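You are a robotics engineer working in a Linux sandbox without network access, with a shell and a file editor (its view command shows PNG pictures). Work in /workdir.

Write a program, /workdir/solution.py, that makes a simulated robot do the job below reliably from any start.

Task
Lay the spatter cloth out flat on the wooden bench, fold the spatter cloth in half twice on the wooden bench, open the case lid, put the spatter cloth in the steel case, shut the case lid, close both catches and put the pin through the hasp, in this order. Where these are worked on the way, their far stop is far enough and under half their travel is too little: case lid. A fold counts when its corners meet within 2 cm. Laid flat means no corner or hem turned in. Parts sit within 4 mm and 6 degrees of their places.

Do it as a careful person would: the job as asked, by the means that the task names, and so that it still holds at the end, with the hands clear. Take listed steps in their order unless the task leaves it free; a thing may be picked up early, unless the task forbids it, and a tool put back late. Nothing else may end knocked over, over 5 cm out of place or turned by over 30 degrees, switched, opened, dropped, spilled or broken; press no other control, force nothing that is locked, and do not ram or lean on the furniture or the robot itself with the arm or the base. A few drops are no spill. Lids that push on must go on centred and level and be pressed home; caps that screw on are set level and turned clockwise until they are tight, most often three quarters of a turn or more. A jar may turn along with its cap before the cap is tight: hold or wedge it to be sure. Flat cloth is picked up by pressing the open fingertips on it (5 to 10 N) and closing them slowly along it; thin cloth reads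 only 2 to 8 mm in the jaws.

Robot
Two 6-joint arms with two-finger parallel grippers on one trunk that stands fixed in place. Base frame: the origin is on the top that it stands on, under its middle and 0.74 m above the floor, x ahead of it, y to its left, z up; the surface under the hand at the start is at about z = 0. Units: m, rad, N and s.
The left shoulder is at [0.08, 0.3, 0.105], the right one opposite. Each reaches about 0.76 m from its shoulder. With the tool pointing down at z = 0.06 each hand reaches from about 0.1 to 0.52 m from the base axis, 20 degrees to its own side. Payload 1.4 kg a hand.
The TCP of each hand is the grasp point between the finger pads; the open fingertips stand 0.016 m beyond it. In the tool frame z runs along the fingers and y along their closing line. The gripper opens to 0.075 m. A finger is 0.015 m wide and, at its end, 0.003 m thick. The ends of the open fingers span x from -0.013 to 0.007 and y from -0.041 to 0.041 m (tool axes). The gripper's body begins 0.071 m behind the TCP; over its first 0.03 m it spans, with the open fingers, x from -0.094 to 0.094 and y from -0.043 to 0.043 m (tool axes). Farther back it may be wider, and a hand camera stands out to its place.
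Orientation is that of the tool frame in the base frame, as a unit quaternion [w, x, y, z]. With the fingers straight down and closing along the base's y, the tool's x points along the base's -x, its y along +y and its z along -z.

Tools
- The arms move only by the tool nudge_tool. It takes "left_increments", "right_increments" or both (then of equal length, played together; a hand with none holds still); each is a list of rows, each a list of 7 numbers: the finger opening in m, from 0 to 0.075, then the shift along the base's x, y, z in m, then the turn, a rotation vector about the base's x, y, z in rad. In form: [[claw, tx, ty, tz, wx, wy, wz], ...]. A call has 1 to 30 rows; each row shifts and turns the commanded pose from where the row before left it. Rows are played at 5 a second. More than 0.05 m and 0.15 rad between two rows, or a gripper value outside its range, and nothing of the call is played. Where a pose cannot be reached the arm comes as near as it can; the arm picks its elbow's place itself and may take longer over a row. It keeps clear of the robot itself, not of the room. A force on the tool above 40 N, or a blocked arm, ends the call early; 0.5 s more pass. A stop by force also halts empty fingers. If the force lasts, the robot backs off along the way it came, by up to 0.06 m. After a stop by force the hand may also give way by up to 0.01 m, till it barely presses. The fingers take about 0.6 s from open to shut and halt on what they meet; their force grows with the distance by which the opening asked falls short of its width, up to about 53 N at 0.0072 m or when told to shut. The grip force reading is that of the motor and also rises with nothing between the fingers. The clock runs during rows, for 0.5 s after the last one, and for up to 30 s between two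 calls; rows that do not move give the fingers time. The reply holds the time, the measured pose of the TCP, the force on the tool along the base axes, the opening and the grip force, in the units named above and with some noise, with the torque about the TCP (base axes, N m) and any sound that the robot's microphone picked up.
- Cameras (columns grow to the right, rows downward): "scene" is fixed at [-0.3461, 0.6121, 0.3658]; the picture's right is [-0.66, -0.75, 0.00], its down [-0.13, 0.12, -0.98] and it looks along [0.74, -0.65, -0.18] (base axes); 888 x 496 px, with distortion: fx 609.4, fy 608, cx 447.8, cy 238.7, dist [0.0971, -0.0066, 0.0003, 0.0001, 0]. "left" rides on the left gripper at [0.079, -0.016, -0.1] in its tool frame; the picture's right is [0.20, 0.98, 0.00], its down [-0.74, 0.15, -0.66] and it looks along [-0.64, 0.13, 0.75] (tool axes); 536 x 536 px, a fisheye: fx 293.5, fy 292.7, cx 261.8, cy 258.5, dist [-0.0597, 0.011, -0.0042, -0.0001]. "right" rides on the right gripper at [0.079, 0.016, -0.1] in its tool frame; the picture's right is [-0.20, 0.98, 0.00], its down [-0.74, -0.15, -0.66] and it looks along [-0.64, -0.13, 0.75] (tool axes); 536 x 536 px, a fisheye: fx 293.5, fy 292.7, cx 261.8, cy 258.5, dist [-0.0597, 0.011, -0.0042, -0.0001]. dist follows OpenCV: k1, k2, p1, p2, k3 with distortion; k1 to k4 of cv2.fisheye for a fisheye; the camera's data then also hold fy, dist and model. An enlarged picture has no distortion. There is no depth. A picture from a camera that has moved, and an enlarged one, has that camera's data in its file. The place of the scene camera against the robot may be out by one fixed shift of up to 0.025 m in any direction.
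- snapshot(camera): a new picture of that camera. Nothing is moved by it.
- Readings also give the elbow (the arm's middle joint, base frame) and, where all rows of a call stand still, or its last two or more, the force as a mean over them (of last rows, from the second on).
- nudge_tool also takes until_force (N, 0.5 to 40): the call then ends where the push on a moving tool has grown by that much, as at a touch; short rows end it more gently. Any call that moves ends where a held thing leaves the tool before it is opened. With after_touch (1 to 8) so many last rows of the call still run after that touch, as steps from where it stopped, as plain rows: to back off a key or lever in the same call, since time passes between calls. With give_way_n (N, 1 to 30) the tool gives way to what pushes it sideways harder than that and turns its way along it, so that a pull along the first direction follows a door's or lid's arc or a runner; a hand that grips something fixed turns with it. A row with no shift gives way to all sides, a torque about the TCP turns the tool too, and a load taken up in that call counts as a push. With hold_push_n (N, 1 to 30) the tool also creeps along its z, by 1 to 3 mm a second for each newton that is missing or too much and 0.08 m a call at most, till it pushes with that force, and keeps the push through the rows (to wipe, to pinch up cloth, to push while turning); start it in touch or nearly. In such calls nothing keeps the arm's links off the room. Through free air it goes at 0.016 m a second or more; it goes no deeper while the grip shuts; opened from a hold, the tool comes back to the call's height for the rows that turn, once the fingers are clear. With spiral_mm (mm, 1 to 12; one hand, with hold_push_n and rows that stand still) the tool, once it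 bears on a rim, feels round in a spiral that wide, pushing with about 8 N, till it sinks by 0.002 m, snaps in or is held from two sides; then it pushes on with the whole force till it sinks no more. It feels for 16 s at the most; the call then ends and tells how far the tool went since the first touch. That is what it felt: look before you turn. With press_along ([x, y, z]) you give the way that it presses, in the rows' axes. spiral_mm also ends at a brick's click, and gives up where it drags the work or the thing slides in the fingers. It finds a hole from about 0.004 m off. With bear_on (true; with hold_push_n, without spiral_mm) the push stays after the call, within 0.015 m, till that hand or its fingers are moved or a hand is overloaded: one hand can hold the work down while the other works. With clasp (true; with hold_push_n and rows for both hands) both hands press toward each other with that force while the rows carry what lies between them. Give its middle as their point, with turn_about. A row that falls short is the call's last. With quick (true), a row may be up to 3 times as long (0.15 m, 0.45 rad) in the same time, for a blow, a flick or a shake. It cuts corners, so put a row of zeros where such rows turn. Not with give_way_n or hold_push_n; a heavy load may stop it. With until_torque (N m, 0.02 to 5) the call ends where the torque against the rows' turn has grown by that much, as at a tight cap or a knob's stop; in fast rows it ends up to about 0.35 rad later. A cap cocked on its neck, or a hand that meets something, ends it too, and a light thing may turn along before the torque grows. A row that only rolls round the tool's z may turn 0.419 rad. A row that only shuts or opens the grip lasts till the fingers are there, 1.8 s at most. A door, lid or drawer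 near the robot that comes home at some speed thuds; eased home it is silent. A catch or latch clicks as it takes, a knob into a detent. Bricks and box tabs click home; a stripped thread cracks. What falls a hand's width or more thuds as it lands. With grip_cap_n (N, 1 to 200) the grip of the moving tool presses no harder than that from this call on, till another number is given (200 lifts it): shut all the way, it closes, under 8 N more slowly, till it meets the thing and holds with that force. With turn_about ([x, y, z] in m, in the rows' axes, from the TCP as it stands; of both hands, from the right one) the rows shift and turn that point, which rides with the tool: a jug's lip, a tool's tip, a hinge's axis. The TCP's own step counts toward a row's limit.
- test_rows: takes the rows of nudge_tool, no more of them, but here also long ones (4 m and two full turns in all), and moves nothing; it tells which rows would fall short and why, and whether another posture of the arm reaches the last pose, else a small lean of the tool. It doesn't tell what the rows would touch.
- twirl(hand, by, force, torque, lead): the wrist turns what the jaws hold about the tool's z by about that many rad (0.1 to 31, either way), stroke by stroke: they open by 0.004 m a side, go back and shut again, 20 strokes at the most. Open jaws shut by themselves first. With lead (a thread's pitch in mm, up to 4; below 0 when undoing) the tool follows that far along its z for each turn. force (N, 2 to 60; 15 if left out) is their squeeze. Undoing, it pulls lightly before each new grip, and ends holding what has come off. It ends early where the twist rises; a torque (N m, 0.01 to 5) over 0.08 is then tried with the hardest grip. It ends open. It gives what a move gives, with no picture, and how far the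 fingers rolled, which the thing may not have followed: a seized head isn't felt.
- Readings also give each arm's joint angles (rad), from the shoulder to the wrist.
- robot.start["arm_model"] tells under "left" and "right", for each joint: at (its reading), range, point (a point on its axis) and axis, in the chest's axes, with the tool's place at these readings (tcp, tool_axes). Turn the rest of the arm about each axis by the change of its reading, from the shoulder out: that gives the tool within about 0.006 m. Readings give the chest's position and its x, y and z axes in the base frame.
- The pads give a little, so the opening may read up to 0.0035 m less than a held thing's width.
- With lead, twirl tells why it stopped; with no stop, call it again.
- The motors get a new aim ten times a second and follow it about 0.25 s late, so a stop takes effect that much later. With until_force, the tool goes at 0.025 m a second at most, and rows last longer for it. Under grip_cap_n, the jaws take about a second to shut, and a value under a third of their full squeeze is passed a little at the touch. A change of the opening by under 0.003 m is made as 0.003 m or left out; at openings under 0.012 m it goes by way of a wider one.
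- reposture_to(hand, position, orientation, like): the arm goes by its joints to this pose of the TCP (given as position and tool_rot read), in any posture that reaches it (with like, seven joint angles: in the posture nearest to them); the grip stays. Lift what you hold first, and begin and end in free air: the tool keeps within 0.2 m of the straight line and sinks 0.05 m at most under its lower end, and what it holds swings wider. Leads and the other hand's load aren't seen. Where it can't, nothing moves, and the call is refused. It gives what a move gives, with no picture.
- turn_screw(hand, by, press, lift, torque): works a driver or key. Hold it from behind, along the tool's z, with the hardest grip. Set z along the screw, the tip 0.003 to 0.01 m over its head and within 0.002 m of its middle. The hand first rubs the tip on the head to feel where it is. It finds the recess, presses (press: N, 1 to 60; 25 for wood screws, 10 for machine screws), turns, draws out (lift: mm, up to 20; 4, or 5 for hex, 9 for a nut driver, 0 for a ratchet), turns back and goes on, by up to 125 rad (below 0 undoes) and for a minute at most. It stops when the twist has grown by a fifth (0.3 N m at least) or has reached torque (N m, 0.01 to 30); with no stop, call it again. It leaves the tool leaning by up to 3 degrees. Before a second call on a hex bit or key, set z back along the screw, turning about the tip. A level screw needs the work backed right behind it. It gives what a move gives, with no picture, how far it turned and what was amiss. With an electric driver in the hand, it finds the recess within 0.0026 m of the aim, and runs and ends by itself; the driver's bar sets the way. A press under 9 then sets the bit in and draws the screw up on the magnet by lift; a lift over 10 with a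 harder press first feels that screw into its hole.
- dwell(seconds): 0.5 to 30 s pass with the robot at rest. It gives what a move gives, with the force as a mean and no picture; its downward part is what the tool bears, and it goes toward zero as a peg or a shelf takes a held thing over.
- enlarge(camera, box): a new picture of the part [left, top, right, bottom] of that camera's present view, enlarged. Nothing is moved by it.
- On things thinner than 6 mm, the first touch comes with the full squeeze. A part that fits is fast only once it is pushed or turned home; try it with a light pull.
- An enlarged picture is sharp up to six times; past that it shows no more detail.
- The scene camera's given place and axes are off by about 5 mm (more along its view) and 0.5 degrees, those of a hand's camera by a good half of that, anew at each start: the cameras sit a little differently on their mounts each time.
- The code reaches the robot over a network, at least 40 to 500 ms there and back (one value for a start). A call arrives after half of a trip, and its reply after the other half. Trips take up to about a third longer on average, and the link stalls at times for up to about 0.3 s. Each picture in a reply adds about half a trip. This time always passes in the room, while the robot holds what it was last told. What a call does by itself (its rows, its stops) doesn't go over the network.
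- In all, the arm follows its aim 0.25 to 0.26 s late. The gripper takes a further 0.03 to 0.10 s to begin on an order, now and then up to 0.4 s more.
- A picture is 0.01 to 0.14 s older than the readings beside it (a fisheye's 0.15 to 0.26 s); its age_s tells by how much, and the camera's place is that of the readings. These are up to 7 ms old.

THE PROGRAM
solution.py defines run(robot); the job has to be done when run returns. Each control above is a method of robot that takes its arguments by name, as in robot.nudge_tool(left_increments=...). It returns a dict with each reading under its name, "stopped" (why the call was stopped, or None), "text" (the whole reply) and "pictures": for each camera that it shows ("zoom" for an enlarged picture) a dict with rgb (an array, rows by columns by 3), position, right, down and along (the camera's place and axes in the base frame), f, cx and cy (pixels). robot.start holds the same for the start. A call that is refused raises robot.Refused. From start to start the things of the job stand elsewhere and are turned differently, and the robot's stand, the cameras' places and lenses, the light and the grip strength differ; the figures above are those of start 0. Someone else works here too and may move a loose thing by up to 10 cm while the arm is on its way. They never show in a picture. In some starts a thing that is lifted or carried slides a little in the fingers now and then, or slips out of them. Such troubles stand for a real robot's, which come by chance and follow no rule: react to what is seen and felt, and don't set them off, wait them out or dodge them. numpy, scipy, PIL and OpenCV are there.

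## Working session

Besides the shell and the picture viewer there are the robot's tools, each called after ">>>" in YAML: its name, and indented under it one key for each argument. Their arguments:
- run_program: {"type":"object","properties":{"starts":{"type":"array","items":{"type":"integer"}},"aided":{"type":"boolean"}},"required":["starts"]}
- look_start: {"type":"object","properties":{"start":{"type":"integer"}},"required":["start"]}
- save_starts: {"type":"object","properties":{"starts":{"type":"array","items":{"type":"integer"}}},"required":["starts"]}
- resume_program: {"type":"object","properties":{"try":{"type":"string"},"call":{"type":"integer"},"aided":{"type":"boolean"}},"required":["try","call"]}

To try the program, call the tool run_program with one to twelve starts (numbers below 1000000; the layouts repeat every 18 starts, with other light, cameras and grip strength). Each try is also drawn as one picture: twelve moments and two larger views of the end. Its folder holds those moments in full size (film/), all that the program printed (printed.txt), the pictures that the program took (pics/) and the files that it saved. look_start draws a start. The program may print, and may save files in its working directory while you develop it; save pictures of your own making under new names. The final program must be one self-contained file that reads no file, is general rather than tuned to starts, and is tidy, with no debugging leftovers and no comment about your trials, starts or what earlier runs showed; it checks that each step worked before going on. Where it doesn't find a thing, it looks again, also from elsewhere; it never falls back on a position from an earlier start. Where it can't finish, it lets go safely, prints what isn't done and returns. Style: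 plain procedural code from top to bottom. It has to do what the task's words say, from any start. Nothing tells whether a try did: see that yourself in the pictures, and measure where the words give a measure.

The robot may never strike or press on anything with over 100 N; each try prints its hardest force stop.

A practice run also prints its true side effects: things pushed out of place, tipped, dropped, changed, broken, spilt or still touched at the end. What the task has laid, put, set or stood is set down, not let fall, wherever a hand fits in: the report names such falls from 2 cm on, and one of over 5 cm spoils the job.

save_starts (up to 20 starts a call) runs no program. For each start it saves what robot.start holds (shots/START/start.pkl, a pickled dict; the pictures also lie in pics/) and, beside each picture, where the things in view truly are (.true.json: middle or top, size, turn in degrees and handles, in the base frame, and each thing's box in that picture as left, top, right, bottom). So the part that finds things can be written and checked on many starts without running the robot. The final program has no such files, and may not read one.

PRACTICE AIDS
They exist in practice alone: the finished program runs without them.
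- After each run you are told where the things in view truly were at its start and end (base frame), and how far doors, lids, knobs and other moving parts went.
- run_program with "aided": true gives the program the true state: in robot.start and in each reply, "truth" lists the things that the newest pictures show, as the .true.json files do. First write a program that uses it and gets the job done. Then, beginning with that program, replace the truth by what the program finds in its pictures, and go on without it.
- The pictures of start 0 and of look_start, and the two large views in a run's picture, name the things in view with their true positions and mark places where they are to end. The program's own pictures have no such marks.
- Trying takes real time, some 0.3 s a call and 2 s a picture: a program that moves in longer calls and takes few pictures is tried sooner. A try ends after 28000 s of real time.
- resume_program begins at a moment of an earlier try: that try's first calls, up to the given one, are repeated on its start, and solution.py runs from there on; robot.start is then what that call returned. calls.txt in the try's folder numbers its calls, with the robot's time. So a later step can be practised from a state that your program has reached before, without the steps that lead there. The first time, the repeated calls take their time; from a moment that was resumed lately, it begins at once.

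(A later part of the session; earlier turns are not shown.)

View /workdir/dev/a.png

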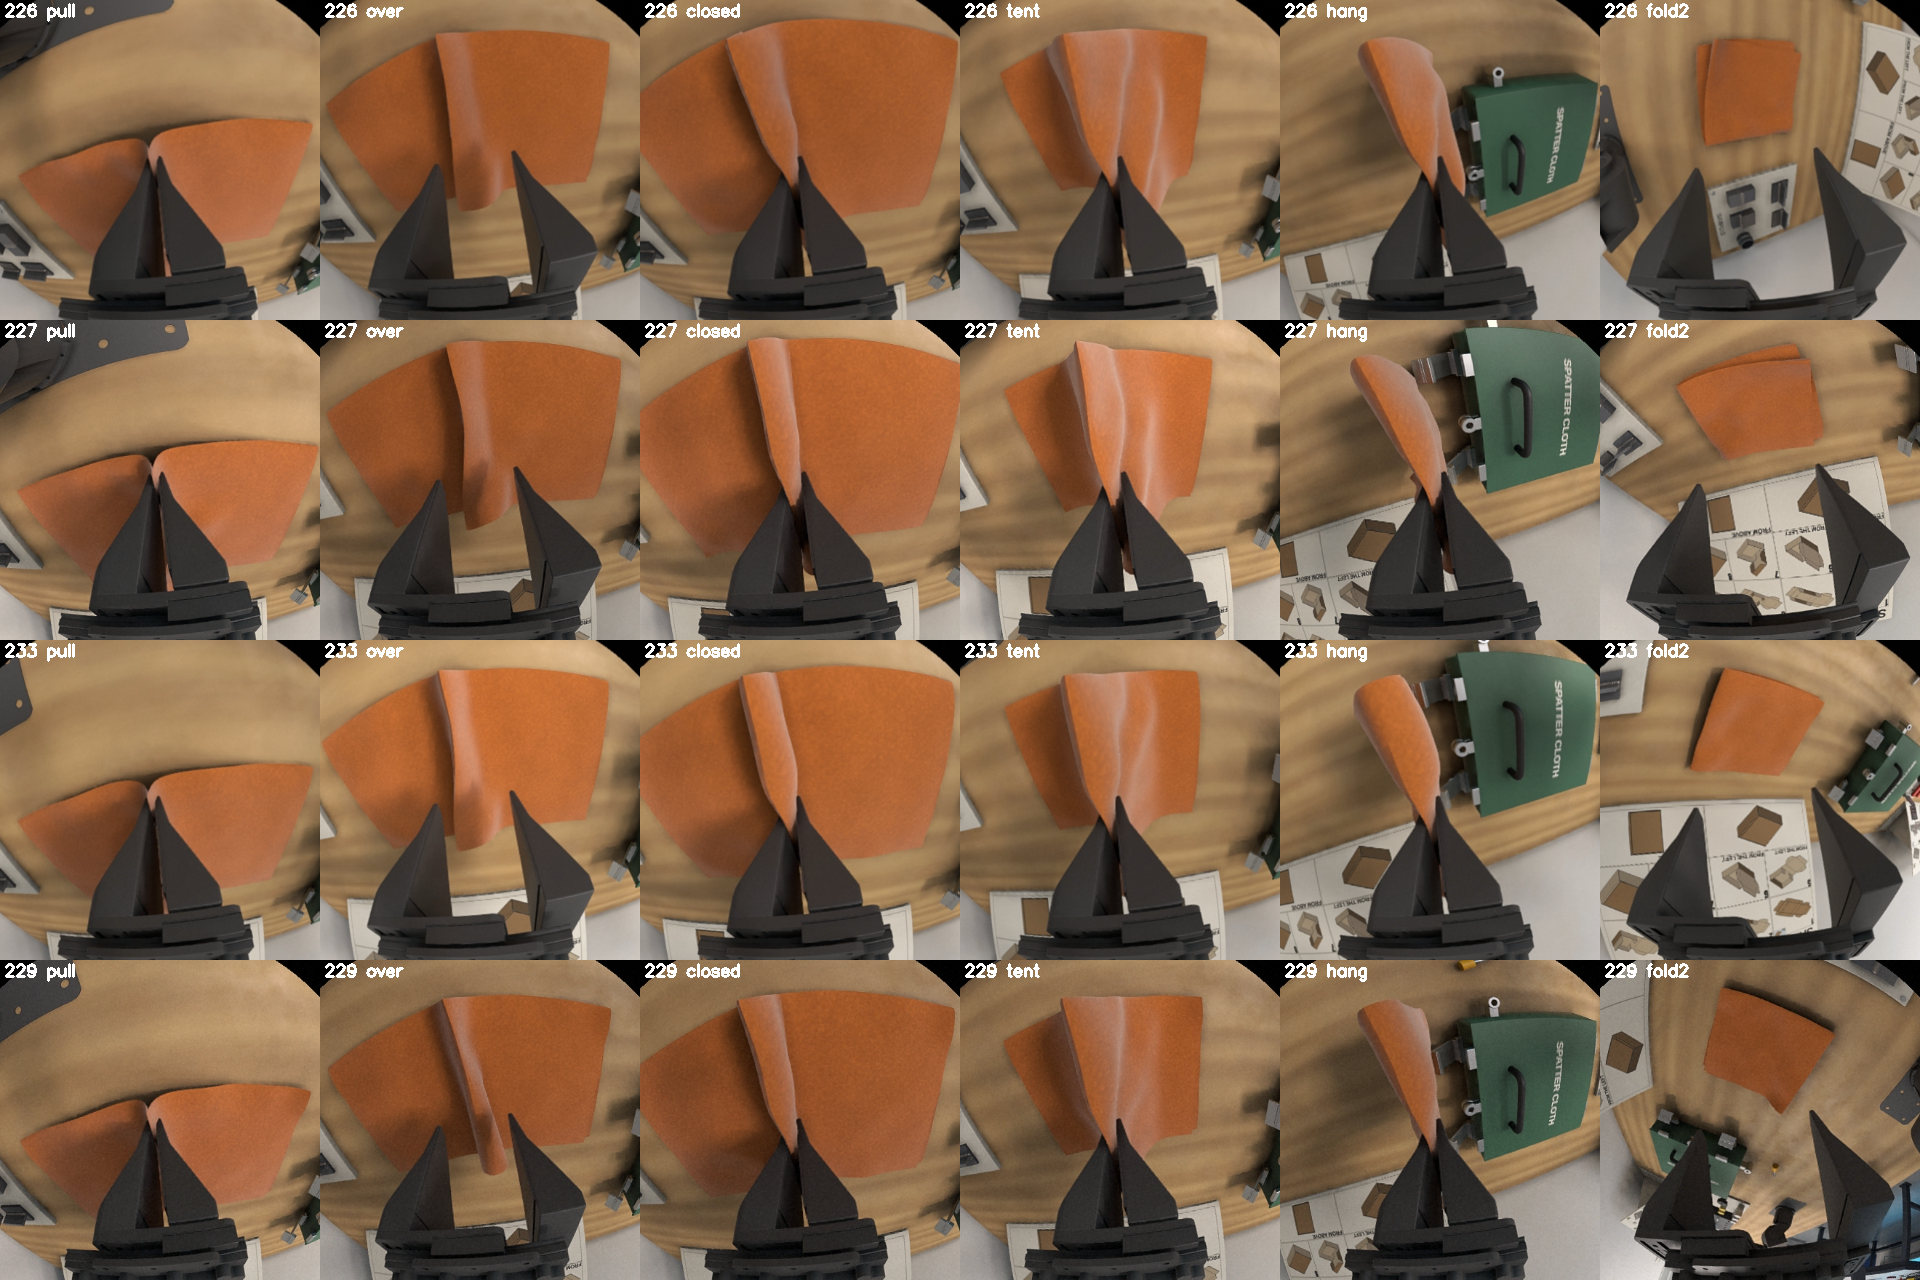

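```bash
cd /workdir; cat > /tmp/k6.py <<'E'
import re,glob,numpy as np,sys
np.set_printoptions(linewidth=220,suppress=True)
rows=[]
for d in sorted(sum((glob.glob(f'/workdir/runs/{r}_start*') for r in sys.argv[1:]),[])):
    L=[l.split('] ',1)[1] for l in open(d+'/log.txt').read().split('\n') if l.startswith('[')]
    def last(i,p):
        return [l for l in L[:i] if l.startswith(p)][-1]
    def S(i,t):
        r=last(i,'STATE '+t).split(); return 1000*np.array(eval(r[4])),1000*float(r[3])
    sp=lambda c:np.linalg.norm(c[:,None]-c,axis=2)
    for i,l in enumerate(L):
        if not l.startswith('STATE fold2'): continue
        c,top=S(i+1,'fold2'); s,_=S(i,'fold1'); t,tt=S(i,'tent'); h,_=S(i,'hang'); o,ot=S(i,'over')
        m=last(i,'MISS2').split(); cl=float(last(i,'closed').split()[1]); f=L[i+1].split()
        Lf=s[:,1]>s[:,1].mean(); dx=lambda c:c[Lf,0].mean()-c[~Lf,0].mean()
        j=max(k for k in range(i) if L[k].startswith('closed'))
        tip=[x for x in L[:j] if 'raise_ridge/settle r' in x or 'raise_ridge/go r' in x][-1]; tp=1000*np.array(eval(re.search(r'tip (\S+)',tip)[1]))
        tip2=[x for x in L[:j] if 'close_lightly' in x and ' tip ' in x][-1]; tp2=1000*np.array(eval(re.search(r'tip (\S+)',tip2)[1]))
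        rows.append((sp(c).max(),f"{d[14:].replace('_start',' '):8s} strip {np.sort(sp(s),1)[:,1].max():3.0f} top {top:3.0f} M2 {float(m[1]):4.0f} {float(m[2]):4.0f} cl {1000*cl:.1f} otop {ot:.0f} ttop {tt:.0f} dx {dx(s):3.0f} {dx(o):3.0f} {dx(t):3.0f} hangz {np.ptp(h[:,2]):3.0f} tipz {tp[2]:.1f} {tp2[2]:.1f} hem-tip {o[:,0].mean()-tp[0]:.0f} | {f[1]} {f[2]}"))
for r in sorted(rows): print('%3.0f %s'%r)
E
python3 /tmp/k6.py 045 046 047 051
```

```text
 10 045 16   strip  19 top  16 M2    5  165 cl 3.8 otop 42 ttop 106 dx   6   5   8 hangz   7 tipz 4.9 4.3 hem-tip 78 | [0.1571,0.1553] 0.9779
 11 047 210  strip   8 top  15 M2    0  175 cl 4.0 otop 41 ttop 102 dx   7   9   2 hangz   6 tipz 8.9 7.4 hem-tip 82 | [0.1604,0.1584] 0.9675
 11 051 233  strip   6 top  16 M2    2  159 cl 3.7 otop 40 ttop 103 dx  -2  -4   2 hangz   8 tipz 8.7 7.2 hem-tip 84 | [0.1589,0.1578] 0.9694
 12 047 201  strip  10 top  16 M2    3  170 cl 4.5 otop 40 ttop 103 dx   5   4  -1 hangz   5 tipz 9.4 7.7 hem-tip 79 | [0.1587,0.1586] 0.9704
 12 046 16   strip   8 top  15 M2    4  166 cl 3.7 otop 41 ttop 103 dx  -2  -3   1 hangz   8 tipz 8.8 8.7 hem-tip 79 | [0.1576,0.1613] 0.9611
 12 051 218  strip   8 top  16 M2    3  171 cl 4.0 otop 44 ttop 101 dx  -2  -4  -2 hangz   8 tipz 8.2 9.3 hem-tip 84 | [0.1574,0.1588] 0.9734
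 12 046 4    strip   8 top  17 M2    1  160 cl 4.4 otop 39 ttop 105 dx   4  -4  -4 hangz   6 tipz 8.7 7.3 hem-tip 80 | [0.1554,0.1594] 0.9719
 12 047 202  strip  12 top  19 M2    2  162 cl 4.7 otop 41 ttop 103 dx  -0   4   0 hangz   6 tipz 8.5 9.3 hem-tip 78 | [0.1595,0.1593] 0.9595
 12 047 215  strip   4 top  14 M2    0  171 cl 3.8 otop 41 ttop 104 dx   8  -3   0 hangz   8 tipz 9.1 10.4 hem-tip 93 | [0.1603,0.1576] 0.9684
 13 051 224  strip   7 top  19 M2   -2  167 cl 3.9 otop 42 ttop 102 dx   0  -7 -10 hangz   3 tipz 9.1 8.3 hem-tip 74 | [0.1568,0.1583] 0.951
 13 051 231  strip  11 top  17 M2    3  166 cl 3.8 otop 39 ttop 102 dx   0  -0   3 hangz  11 tipz 8.9 9.2 hem-tip 81 | [0.1605,0.1555] 0.9677
 13 046 109  strip  20 top  18 M2    4  166 cl 4.3 otop 44 ttop 105 dx  10   8   8 hangz   8 tipz 9.0 6.4 hem-tip 76 | [0.1593,0.1582] 0.9623
 14 051 230  strip   8 top  17 M2    1  161 cl 3.8 otop 44 ttop 105 dx   3   2   1 hangz  10 tipz 8.9 7.2 hem-tip 86 | [0.1584,0.1575] 0.9661
 14 051 220  strip   5 top  18 M2    1  162 cl 4.7 otop 42 ttop 106 dx   6   0  -1 hangz   6 tipz 9.5 7.0 hem-tip 79 | [0.1599,0.1607] 0.9438
 14 051 225  strip   9 top  18 M2   -1  166 cl 4.4 otop 45 ttop 102 dx   6   2  -2 hangz   9 tipz 9.7 9.8 hem-tip 70 | [0.1596,0.1582] 0.9751
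 14 047 199  strip   6 top  18 M2   -1  162 cl 4.3 otop 42 ttop 104 dx  -2  -5  -5 hangz   8 tipz 8.1 8.6 hem-tip 76 | [0.155,0.1617] 0.9559
 14 047 205  strip   7 top  18 M2    5  166 cl 3.6 otop 43 ttop 104 dx  -2   6   4 hangz   5 tipz 8.7 8.1 hem-tip 86 | [0.1588,0.1586] 0.9557
 14 046 120  strip   8 top  20 M2    4  159 cl 3.9 otop 42 ttop 105 dx   0   6   1 hangz   5 tipz 8.2 9.2 hem-tip 85 | [0.1598,0.1581] 0.952
 15 047 206  strip   5 top  20 M2   -1  167 cl 4.2 otop 42 ttop 101 dx   2  -6   0 hangz   4 tipz 8.9 7.8 hem-tip 81 | [0.1584,0.1605] 0.9653
 16 045 109  strip  10 top  31 M2    3  160 cl 3.6 otop 42 ttop 108 dx  -0  -0   2 hangz   8 tipz 4.3 3.9 hem-tip 77 | [0.1558,0.1603] 0.9536
 17 051 229  strip  12 top  29 M2   -0  162 cl 3.4 otop 43 ttop 106 dx  -4   0  -1 hangz  14 tipz 9.6 7.2 hem-tip 82 | [0.1628,0.1573] 0.953
 18 051 232  strip   9 top  23 M2    6  168 cl 3.9 otop 42 ttop 108 dx   1  -2   1 hangz  12 tipz 8.3 8.4 hem-tip 77 | [0.1568,0.1594] 0.9622
 18 046 0    strip   7 top  24 M2    2  168 cl 3.5 otop 45 ttop 104 dx   0  -4  -2 hangz  11 tipz 7.8 10.0 hem-tip 88 | [0.1583,0.1576] 0.9738
 19 047 211  strip   9 top  24 M2   -2  159 cl 5.2 otop 44 ttop 103 dx  -4  -8  -6 hangz   4 tipz 8.6 9.1 hem-tip 78 | [0.1589,0.1582] 0.9485
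 28 051 226  strip   9 top  32 M2    9  153 cl 4.3 otop 39 ttop 111 dx   1   0   8 hangz  36 tipz 8.5 8.1 hem-tip 82 | [0.1609,0.1629] 0.9345
 29 051 227  strip   9 top  30 M2    5  154 cl 6.5 otop 38 ttop 106 dx   0   2   8 hangz  28 tipz 9.9 8.3 hem-tip 78 | [0.1634,0.164] 0.9333
 30 047 204  strip  26 top  25 M2    2  160 cl 4.2 otop 44 ttop 104 dx  18  12   9 hangz   6 tipz 9.2 8.3 hem-tip 78 | [0.1557,0.1581] 0.9643
 33 047 198  strip  33 top  20 M2    0  160 cl 4.6 otop 44 ttop 107 dx  10  10   8 hangz   9 tipz 8.5 6.1 hem-tip 79 | [0.1608,0.1573] 0.9643
 47 046 117  strip  28 top  30 M2    3  189 cl 3.3 otop 35 ttop 96 dx   8 -12   6 hangz  21 tipz 8.6 8.7 hem-tip 70 | [0.1675,0.1552] 0.9007
 48 045 10   strip   7 top  34 M2   -6  154 cl 4.2 otop 46 ttop 103 dx   2  -2 -16 hangz  29 tipz 3.9 4.6 hem-tip 83 | [0.1579,0.1785] 0.8529
127 046 10   strip   7 top  26 M2    1  157 cl 4.1 otop 42 ttop 107 dx   2  -3  -1 hangz   9 tipz 8.5 5.8 hem-tip 82 | [0.1559,0.1629] 0.9131
134 045 108  strip   5 top  27 M2    3  163 cl 4.1 otop 45 ttop 107 dx   4   6   3 hangz  10 tipz 4.8 5.1 hem-tip 82 | [0.1588,0.1617] 0.9482
140 045 0    strip  11 top  30 M2  -15  167 cl 3.2 otop 40 ttop 107 dx  13 -24 -25 hangz  29 tipz 5.0 10.5 hem-tip 70 | [0.155,0.1666] 0.9093
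191 046 115  strip  10 top  34 M2   -9  196 cl 3.0 otop 42 ttop 98 dx   2  12   8 hangz   7 tipz 8.1 8.6 hem-tip 62 | [0.1904,0.1631] 0.8693
233 046 116  strip   8 top  50 M2  -18  169 cl 3.4 otop 37 ttop 103 dx   6   4 -22 hangz  21 tipz 9.1 9.5 hem-tip 83 | [0.236,0.1539] 0.9541
```

```bash
cd /workdir; wc -l src/*.py; cat src/g_fold.py
```

```text
   171 src/a_geom.py
   119 src/b_calib.py
   379 src/c_move.py
   185 src/d_hold.py
    85 src/dev.py
   234 src/e_see.py
   335 src/f_flat.py
   342 src/g_fold.py
   124 src/h_case.py
   314 src/i_pin.py
    92 src/x17.py
    37 src/x18.py
    37 src/x19.py
    30 src/x20.py
    38 src/x21.py
    85 src/x22.py
    33 src/x23.py
    32 src/x24.py
    15 src/x25.py
    17 src/x26.py
    20 src/x27.py
    13 src/x28.py
    25 src/z_main.py
  2762 total


# ---------------------------------------------------------------- folding

# A fold is pinched up as a ridge along the middle line. Hung from it and drawn along, both halves come down as one.
GATHER = 0.047  # the opening from which a ridge is pinched up
TENT = 0.068  # at this height of the ridge the cloth is taut, and its ends still lie on the bench
PACKET = 0.135  # how far the twice folded cloth hangs below the fingertips
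TWO_LAYERS, FOUR_LAYERS = 0.00195, 0.00285  # the jaws read more than this on so many layers


def drape(places, way, length, ends, lean):
    """Hang the held cloth over these places, and draw it along `way` as it sinks, so that all layers trail."""
    draw(places, way, [(0, length + 0.02)], 0.003, step=0.015)
    look("right"); state("hang")  # dev
    draw(places, way, [(0.02, length + 0.004), (0.05, length - 0.012), (0.085, length - 0.025)], 0.01, step=0.012)
    S.held.update({hand: spin(lean * np.cross(UP, way)) @ S.held[hand] for hand in places})
    draw(places, way, ends, 0.003, step=0.012)
    look("right"); state("draped"); note("lean", *(tip_pose(h)[1][:, 2] for h in places))  # dev


def slip_off(hands, way):
    """Let go of a crease, and draw the fingers off it along `way` and up."""
    fingers(hands, [0.012, 0.022, 0.022, 0.022])
    carry({hand: [tip_pose(hand)[0] + ahead * way + z * UP for ahead, z in ((0.04, 0.03), (0.05, 0.08))] for hand in hands}, 0.012)


def close_lightly():
    """Shut the right hand slowly on what stands between its fingers. True if it then holds all four layers."""
    for _ in range(3):
        openings = [*np.arange(0, width("right") - 0.003, 0.004)[::-1], 0, 0]
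        if not play({"right": [[opening, 0, 0, 0.0002 * (-1) ** k, 0, 0, 0] for k, opening in enumerate(openings)]}):
            break
    S.held["right"] = tip_pose("right")[1]
    look("right"); state("closed"); note("closed", width("right"))  # dev
    return FOUR_LAYERS < width("right") < 0.012


def hems_about(view, way, inward, offsets, at):
    """How far the cloth reaches on the bench behind and ahead of the fingertips that carry this view's camera."""
    tip, steps = tip_pose(view["hand"])[0], np.arange(0.03, 0.21, CELL)
    reaches = [reach_of(view, tip + at * inward, sign * way, steps, (offsets - at)[:, None] * inward) for sign in (-1, 1)]
    note("hems", view["hand"], 1000 * np.array(reaches), "true", np.sort(1000 * (true_corners() - tip) @ way).round(), width(view["hand"]))  # dev
    LOG[-1].update(tag=f"hems{tip[2] > .03 and S.grip[view['hand']] == 0:d}", way=way)  # dev
    return reaches


def on_edge(view, edge, inward):
    """A point of the cloth's edge, set right by a close view of it."""
    lines = np.arange(-0.07, 0.071, 0.005)[:, None] * np.cross(UP, inward)
    off = reach_of(view, edge, -inward, np.arange(-0.03, 0.036, CELL), lines)
    note("on_edge", view["hand"], 1000 * off)  # dev
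    if not abs(off) < 0.02:
        raise Failed("the cloth has been moved")
    return edge - 0.6 * off * inward


def on_middle(hand, edge, way, inward):
    """The middle of a full-length edge of the cloth, set right by a look from above it."""
    view = look(hand)
    behind, ahead = hems_about(view, way, inward, np.arange(0.01, 0.12, 0.005), 0.03)
    off = (tip_pose(hand)[0] - edge) @ way + (ahead - behind) / 2
    if not (abs(behind + ahead - CLOTH) < 0.03 and abs(off) < 0.02):
        raise Failed("the cloth has been moved")
    return on_edge(view, edge, inward) + 0.7 * off * way


def pinch_middle(mask):
    """Pinch up a ridge across the flat cloth, a hand at each end of it. Returns these ends, and the way across it."""
    corners = outer_corners(mask)
    ends = {"left": corners[[0, 3]].mean(0), "right": corners[[1, 2]].mean(0)}
    way, (x, y, _) = into_cloth(ends), in_bench(ends["right"])
    inward = {hand: SIDE[hand] * np.cross(way, UP) for hand in SIDE}
    insets = {"left": 0.021, "right": max(0.022, (x < TRAY_X + 0.04) * (TRAY_Y + 0.02 - y))}
    points = {hand: ends[hand] + insets[hand] * inward[hand] for hand in SIDE}
    axes, cost = stances(points, dict.fromkeys(SIDE, heading(way)), GATHER, S.tilt, 1)
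    note("ridge1", cost, *(x for h in SIDE for x in (axes[h][:, 0], axes[h][:, 2])), S.trim, S.tilt)  # dev
    if cost > 8:
        turn_cloth(middle_of(mask), lane_middle(), wrap(S.bench[2] - heading(way)))
        raise Failed("the cloth lay out of reach")
    for hand in ("right", "left"):
        insets[hand] += 0.007 * (axes[hand][:, 0] @ inward[hand] > 0)
        hover(hand, points[hand], axes[hand], GATHER)
    for hand in SIDE:
        points[hand] = on_middle(hand, ends[hand], way, inward[hand]) + insets[hand] * inward[hand] + S.trim[hand] * way
    pinch(points)
    return {hand: points[hand] - 0.0015 * inward[hand] + S.touched[hand] * UP for hand in SIDE}, way


def halves_match(way, least, most, thickness):
    """True if the cloth reaches equally far behind and ahead of both hands, and in all from `least` to `most`.

    What is out goes into the next pinch: its place, or its tilt where one fingertip has only pushed the cloth along."""
    good = True
    for hand in SIDE:
        behind, ahead = hems_about(look(hand), way, SIDE[hand] * np.cross(way, UP), np.arange(0, 0.09, 0.005), -0.015)
        firm, out = width(hand) > thickness, np.nan_to_num(ahead - behind)
        good &= firm and abs(out + 0.001) < 0.012 and least < ahead + behind < most
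        if firm:
            S.trim[hand] += np.clip(0.08 * out, -0.0015, 0.0015)
        else:
            S.tilt[hand] = np.clip(S.tilt[hand] - np.clip(2 * out, -0.035, 0.035), -0.08, 0.08)
        note("MISS1", hand, 1000 * (ahead - behind), 1000 * (ahead + behind), width(hand), good)  # dev
    return good


def fold_first(mask):
    """Fold the flat cloth into a strip that lies across the lane, its crease toward the robot."""
    ends, way = pinch_middle(mask)
    if not halves_match(way, CLOTH - 0.055, CLOTH - 0.027, TWO_LAYERS):
        undo_pinch(SIDE, GATHER + 0.012)
        raise Failed("the ridge was not pinched up well")
    draw(ends, way, [(0, TENT)], 0.003, step=0.012)
    if not halves_match(way, 0.175, 0.225, TWO_LAYERS / 2):
        draw(ends, way, [(0.03, 0.055), (0.05, 0.02)], 0.01, step=0.012)
        let_go(SIDE, 0.04)
        raise Failed("the ridge was off the middle")
    length, span = (CLOTH - GATHER) / 2 + 0.006, size(between_hands())
    carry({hand: [tip_pose(hand)[0] * [1, 1, 0] + (length + 0.025) * UP] for hand in SIDE}, 0.015)
    turn_held(SIDE, S.bench[2] - heading(way))
    places = abreast(min(out_from_robot(0.445), 0.105), LANE, 0, span)
    drape(places, -away(), length, [(0.135, length - 0.07), (0.175, 0.03), (0.19, 0.016)], 0.6)
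    slip_off(SIDE, -0.6 * away())


def pull_ridge(mask, tilt):
    """Pinch the strip at its crease, where both layers come, and pull till a ridge runs right across it.

    Returns the middle of the ridge, and the way across it."""
    box = bundle(mask)[0]
    way, across = unit(box[1] - box[0]), unit(box[3] - box[0])
    crease = edge_of(mask, -across)
    R, cost = stance("right", crease + 0.011 * across, heading(way), 0.068, tilt)
    note("ridge2", cost, R[:, 2], crease)  # dev
    hover("right", crease + 0.011 * across, R, 0.068)
    point = on_middle("right", crease, way, across) + 0.011 * across
    if not (pinch({"right": point}) and width("right") > FOUR_LAYERS):
        undo_pinch(["right"], OPEN)
        raise Failed("not both layers were pinched up")
    state("gathered")  # dev
    for pull, height in ((0.06, 0.017), (0.07, 0.028)):
        draw({"right": point}, -across, [(pull, height)], step=0.005)
        reach = sum(hems_about(look("right"), way, across, np.arange(0, 0.14, 0.005), 0.135))
        state(f"pull{1000 * pull:.0f}")  # dev
        if not reach > 0.264:
            break
    return point + (0.07 - pull) * across, way


def ends_about(way):
    """How far the strip reaches behind and ahead of the right hand, which holds its middle."""
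    return hems_about(look("right"), way, np.cross(UP, way), np.arange(-0.06, 0.061, 0.005), 0.06)


def raise_ridge(point, way):
    """Let go of the ridge, take it anew at its middle and raise it. True if it is held deep and evenly."""
    for _ in range(3):
        fingers(["right"], [0.012, 0.03])
        shift(["right"], 0.035 * UP)
        go("right", point + 0.05 * UP, stance("right", point + 0.01 * UP, heading(way), 0.046)[0], grip=0.046)
        look("right"); state("over")  # dev
        go("right", point + 0.015 * UP)
        settle({"right": point + 0.0095 * UP})
        if close_lightly():
            if not sum(ends_about(way)) > 0.25:
                break
            draw({"right": point}, way, [(0, 0.04)], 0.003, step=0.012)
    held = width("right") > FOUR_LAYERS
    draw({"right": point}, way, [(0, TENT)], 0.003, step=0.012)
    behind, ahead = ends_about(way)
    state("tent"); note("MISS2", 1000 * (ahead - behind), 1000 * (ahead + behind))  # dev
    return held and holds("right") and abs(ahead - behind - 0.0045) < 0.0085 and 0.12 < ahead + behind < 0.183


def lay_packet(way):
    """Lift the cloth by its held middle, and lay it down on the bench with the new crease to the right."""
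    right = np.cross(away(), UP)
    turn_held(["right"], heading(right) - heading(way))
    carry({"right": [tip_pose("right")[0] * [1, 1, 0] + (PACKET + 0.025) * UP]}, 0.012)
    path = [(0.11, PACKET - 0.03), (0.145, PACKET - 0.045), (0.175, PACKET - 0.075), (0.19, 0.035), (0.2, 0.016), (0.215, 0.012)]
    drape({"right": at_bench(out_from_robot(0.3), -0.18)}, right, PACKET, path, 0.6)
    slip_off(["right"], 0.6 * right)


def straighten(mask):
    """Draw the ends of the rumpled strip apart."""
    x, outward = in_bench(middle_of(mask))[0], {hand: SIDE[hand] * np.cross(UP, away()) for hand in SIDE}
    drag({hand: (edge_of(mask, out) - 0.025 * out, at_bench(x, LANE) + 0.135 * out) for hand, out in outward.items()})


def is_folded(mask, length):
    """True if an outline is that of the cloth folded evenly to half its breadth and to this length."""
    sides = bundle(mask)[1]
    note("folded?", sides, fill_of(mask))  # dev
    return fill_of(mask) > 0.89 and abs(sides[0] - length - 0.007) < 0.016 and abs(sides[1] - CLOTH / 2 - 0.006) < 0.015


def fold_second():
    """Fold the strip into a packet, anew while its ridge comes up unevenly. True if an even packet then lies there."""
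    tilts, drags = [0, 0.025, -0.02, 0.045, 0, 0.025], 0
    while True:
        mask = survey(lane_middle())[1]
        state("fold1")  # dev
        if tilts and is_folded(mask, CLOTH):
            with another_try():
                point, way = pull_ridge(mask, tilts.pop(0))
                if raise_ridge(point, way):
                    lay_packet(way)
                    mask = survey(lane_middle())[1]
                    state("fold2")  # dev
                    return is_folded(mask, CLOTH / 2)
                draw({"right": point}, way, [(0, 0.022)], 0.01, step=0.012)
                let_go(["right"], 0.03)
        elif tilts and drags < 4 and bundle(mask)[1][0] < CLOTH - 0.005:
            straighten(mask)
            drags += 1
        else:
            return False


def open_strip(mask, inset):
    """Lift the strip by the far corners of its top layer, so that it falls open, and lay it down."""
    ends = dict(zip(SIDE, outer_corners(mask)[[3, 2]]))
    way = into_cloth(ends)
    points = {hand: end - (0.014 + inset) * way + inset * SIDE[hand] * np.cross(way, UP) for hand, end in ends.items()}
    axes, cost = stances(points, dict.fromkeys(SIDE, heading(way)), 0.042, S.tilt, 1)
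    note("open_strip", cost)  # dev
    if cost > 8:
        raise Failed("the cloth lay out of reach")
    for hand in ("right", "left"):
        hover(hand, points[hand], axes[hand], 0.042)
    if not pinch(points) or max(map(width, SIDE)) > FOUR_LAYERS:
        undo_pinch(SIDE, 0.05)
        raise Failed("the top layer was not held alone")
    turn_held(SIDE, S.bench[2] - heading(way))
    S.inset = min(inset, INSET)
    swap_hems()


def shake_out(mask, opening):
    """Lift the cloth by the far left corner of its top layer, so that it falls open, and lay it along the lane."""
    corner = outer_corners(mask)[3]
    point = corner + (opening / 2 + 0.025) * unit(middle_of(mask) - corner)
    hover("right", point, stance("right", point, S.bench[2], opening)[0], opening)
    if not pinch({"right": point}, 9):
        raise Failed("the pinch missed")
    start, end = at_bench(out_from_robot(0.39), LANE + 0.1), at_bench(out_from_robot(0.27), LANE - 0.12)
    carry({"right": [point + 0.15 * UP, start + 0.4 * UP]})
    scene()  # dev
    draw({"right": start}, end - start, [(0, 0.37), (0.25, 0.28), (0.6, 0.14), (1, RELEASE)], 0.01)
    let_go(["right"])


def unfold():
    """Undo folds that have gone wrong."""
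    mask = survey(lane_middle())[1]
    ways = [(open_strip, inset) for inset in (0.022, 0.034, 0.046) if bundle(mask)[1][0] > 0.22]
    for undo, measure in ways + [(shake_out, opening) for opening in (0.045, 0.06, 0.07)]:
        with another_try():
            return undo(mask, measure)
        mask = survey(lane_middle())[1]
        state("unfold")  # dev


def fold_twice():
    """Lay the cloth flat and fold it twice, anew from where it is not as it should be."""
    S.trim = {"left": 0.0, "right": -0.0025}  # the right fingertips creep ahead as they press
    S.tilt = dict.fromkeys(SIDE, 0.0)
    while True:
        mask = lay_flat()
        with another_try():
            fold_first(mask)
            if fold_second():
                return
            unfold()


# ---------------------------------------------------------------- putting the cloth in the case

def take_packet(mask, bite):
    """Take the packet by its crease, one finger of the right hand below it. Returns the way from there into it."""
    box = bundle(mask)[0]
    inward = unit(box[0] - box[1])
    crease, grip = edge_of(mask, -inward), bite * inward + 0.0115 * UP
    tilts = {tilt: stance("right", crease + grip, heading(inward), 0.032, tilt) for tilt in (0.75, 0.65, 0.55, 0.45)}
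    tilt = min(tilts, key=lambda tilt: tilts[tilt][1] - 3 * tilt)
    R, cost = tilts[tilt]
    note("take_packet", cost, tilt, R[:, 2], bite)  # dev
    if cost > 8:
        raise Failed("the cloth lay out of reach")
    back = -0.035 * R[:, 2]
    hover("right", crease + grip + back - 0.02 * UP, R, 0.032)
    go("right", crease + grip + back, step=0.02)
    point = on_edge(look("right"), crease, inward) + grip
    state("near")  # dev
    settle({"right": point + back}, 0.002)
    go("right", point + 0.003 * UP, step=0.01)
    settle({"right": point}, 0.0015)
    look("right"); state("round")  # dev
    if not close_lightly():
        slip_off(["right"], -0.6 * inward)
        raise Failed("not all layers were held")
    S.held["right"] = spin(tilt * np.cross(UP, inward)) @ R
    return inward


def lay_in_case(inward):
    """Carry the packet, held by its crease, over the open case and lay it on the floor from the hinge on."""
    way, places = level(S.case[2] - np.pi / 2), {"right": at_case(0, 0.092, 0.004)}
    turn_held(["right"], heading(way) - heading(-inward))
    carry({"right": [tip_pose("right")[0] * [1, 1, 0] + (PACKET + 0.09) * UP]}, step=0.012)
    path = [(0.15, PACKET + 0.09), (0.06, PACKET + 0.08), (0.04, PACKET + 0.025), (0.002, PACKET + 0.023)]
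    draw(places, way, path, 0.01, step=0.015)
    scene()  # dev
    drape(places, way, PACKET - 0.008, [(0.125, PACKET - 0.078), (0.15, 0.032), (0.161, 0.016)], 0.35)
    slip_off(["right"], 0.3 * way)


def lies_in_case():
    """True if views from above show cloth on the case's floor and none on or over its walls."""
    x, y = np.meshgrid(*[np.arange(-0.14, 0.14, 0.002)] * 2)
    ring, points, views = np.maximum(abs(x), abs(y)), at_case(x, y, 0.05), []
    while len(views) < 2 or len(views) < 5 and np.any(seen, 0)[ring < 0.1].mean() < 0.85:
        views.append(look_over("right", square(at_case(0, 0, 0.004), 0.2), views, 0.3))
        seen = [sample(view, unhidden(view), points) > 0.99 for view in views]
    bare = np.any([clear & (sample(view, orangeness(view), points) < 0.5) for view, clear in zip(views, seen)], 0)
    inside, over = ((np.any(seen, 0) & ~bare)[where].sum() * 0.002 ** 2 for where in (ring < 0.1, ring > 0.107))
    state("stowed"); note("in case", inside, over, np.any(seen, 0)[ring < 0.1].mean())  # dev
    return inside > 0.008 and over < 0.0001


def stow():
    for bite in (0.011, 0.016, 0.021, 0.016, 0.026):
        with another_try():
            mask = survey(lane_middle())[1]
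            state("packet")  # dev
            lay_in_case(take_packet(mask, bite))
        with another_try():
            park("left")
            if lies_in_case():
                return
    raise Failed("the cloth is not in the case")
```

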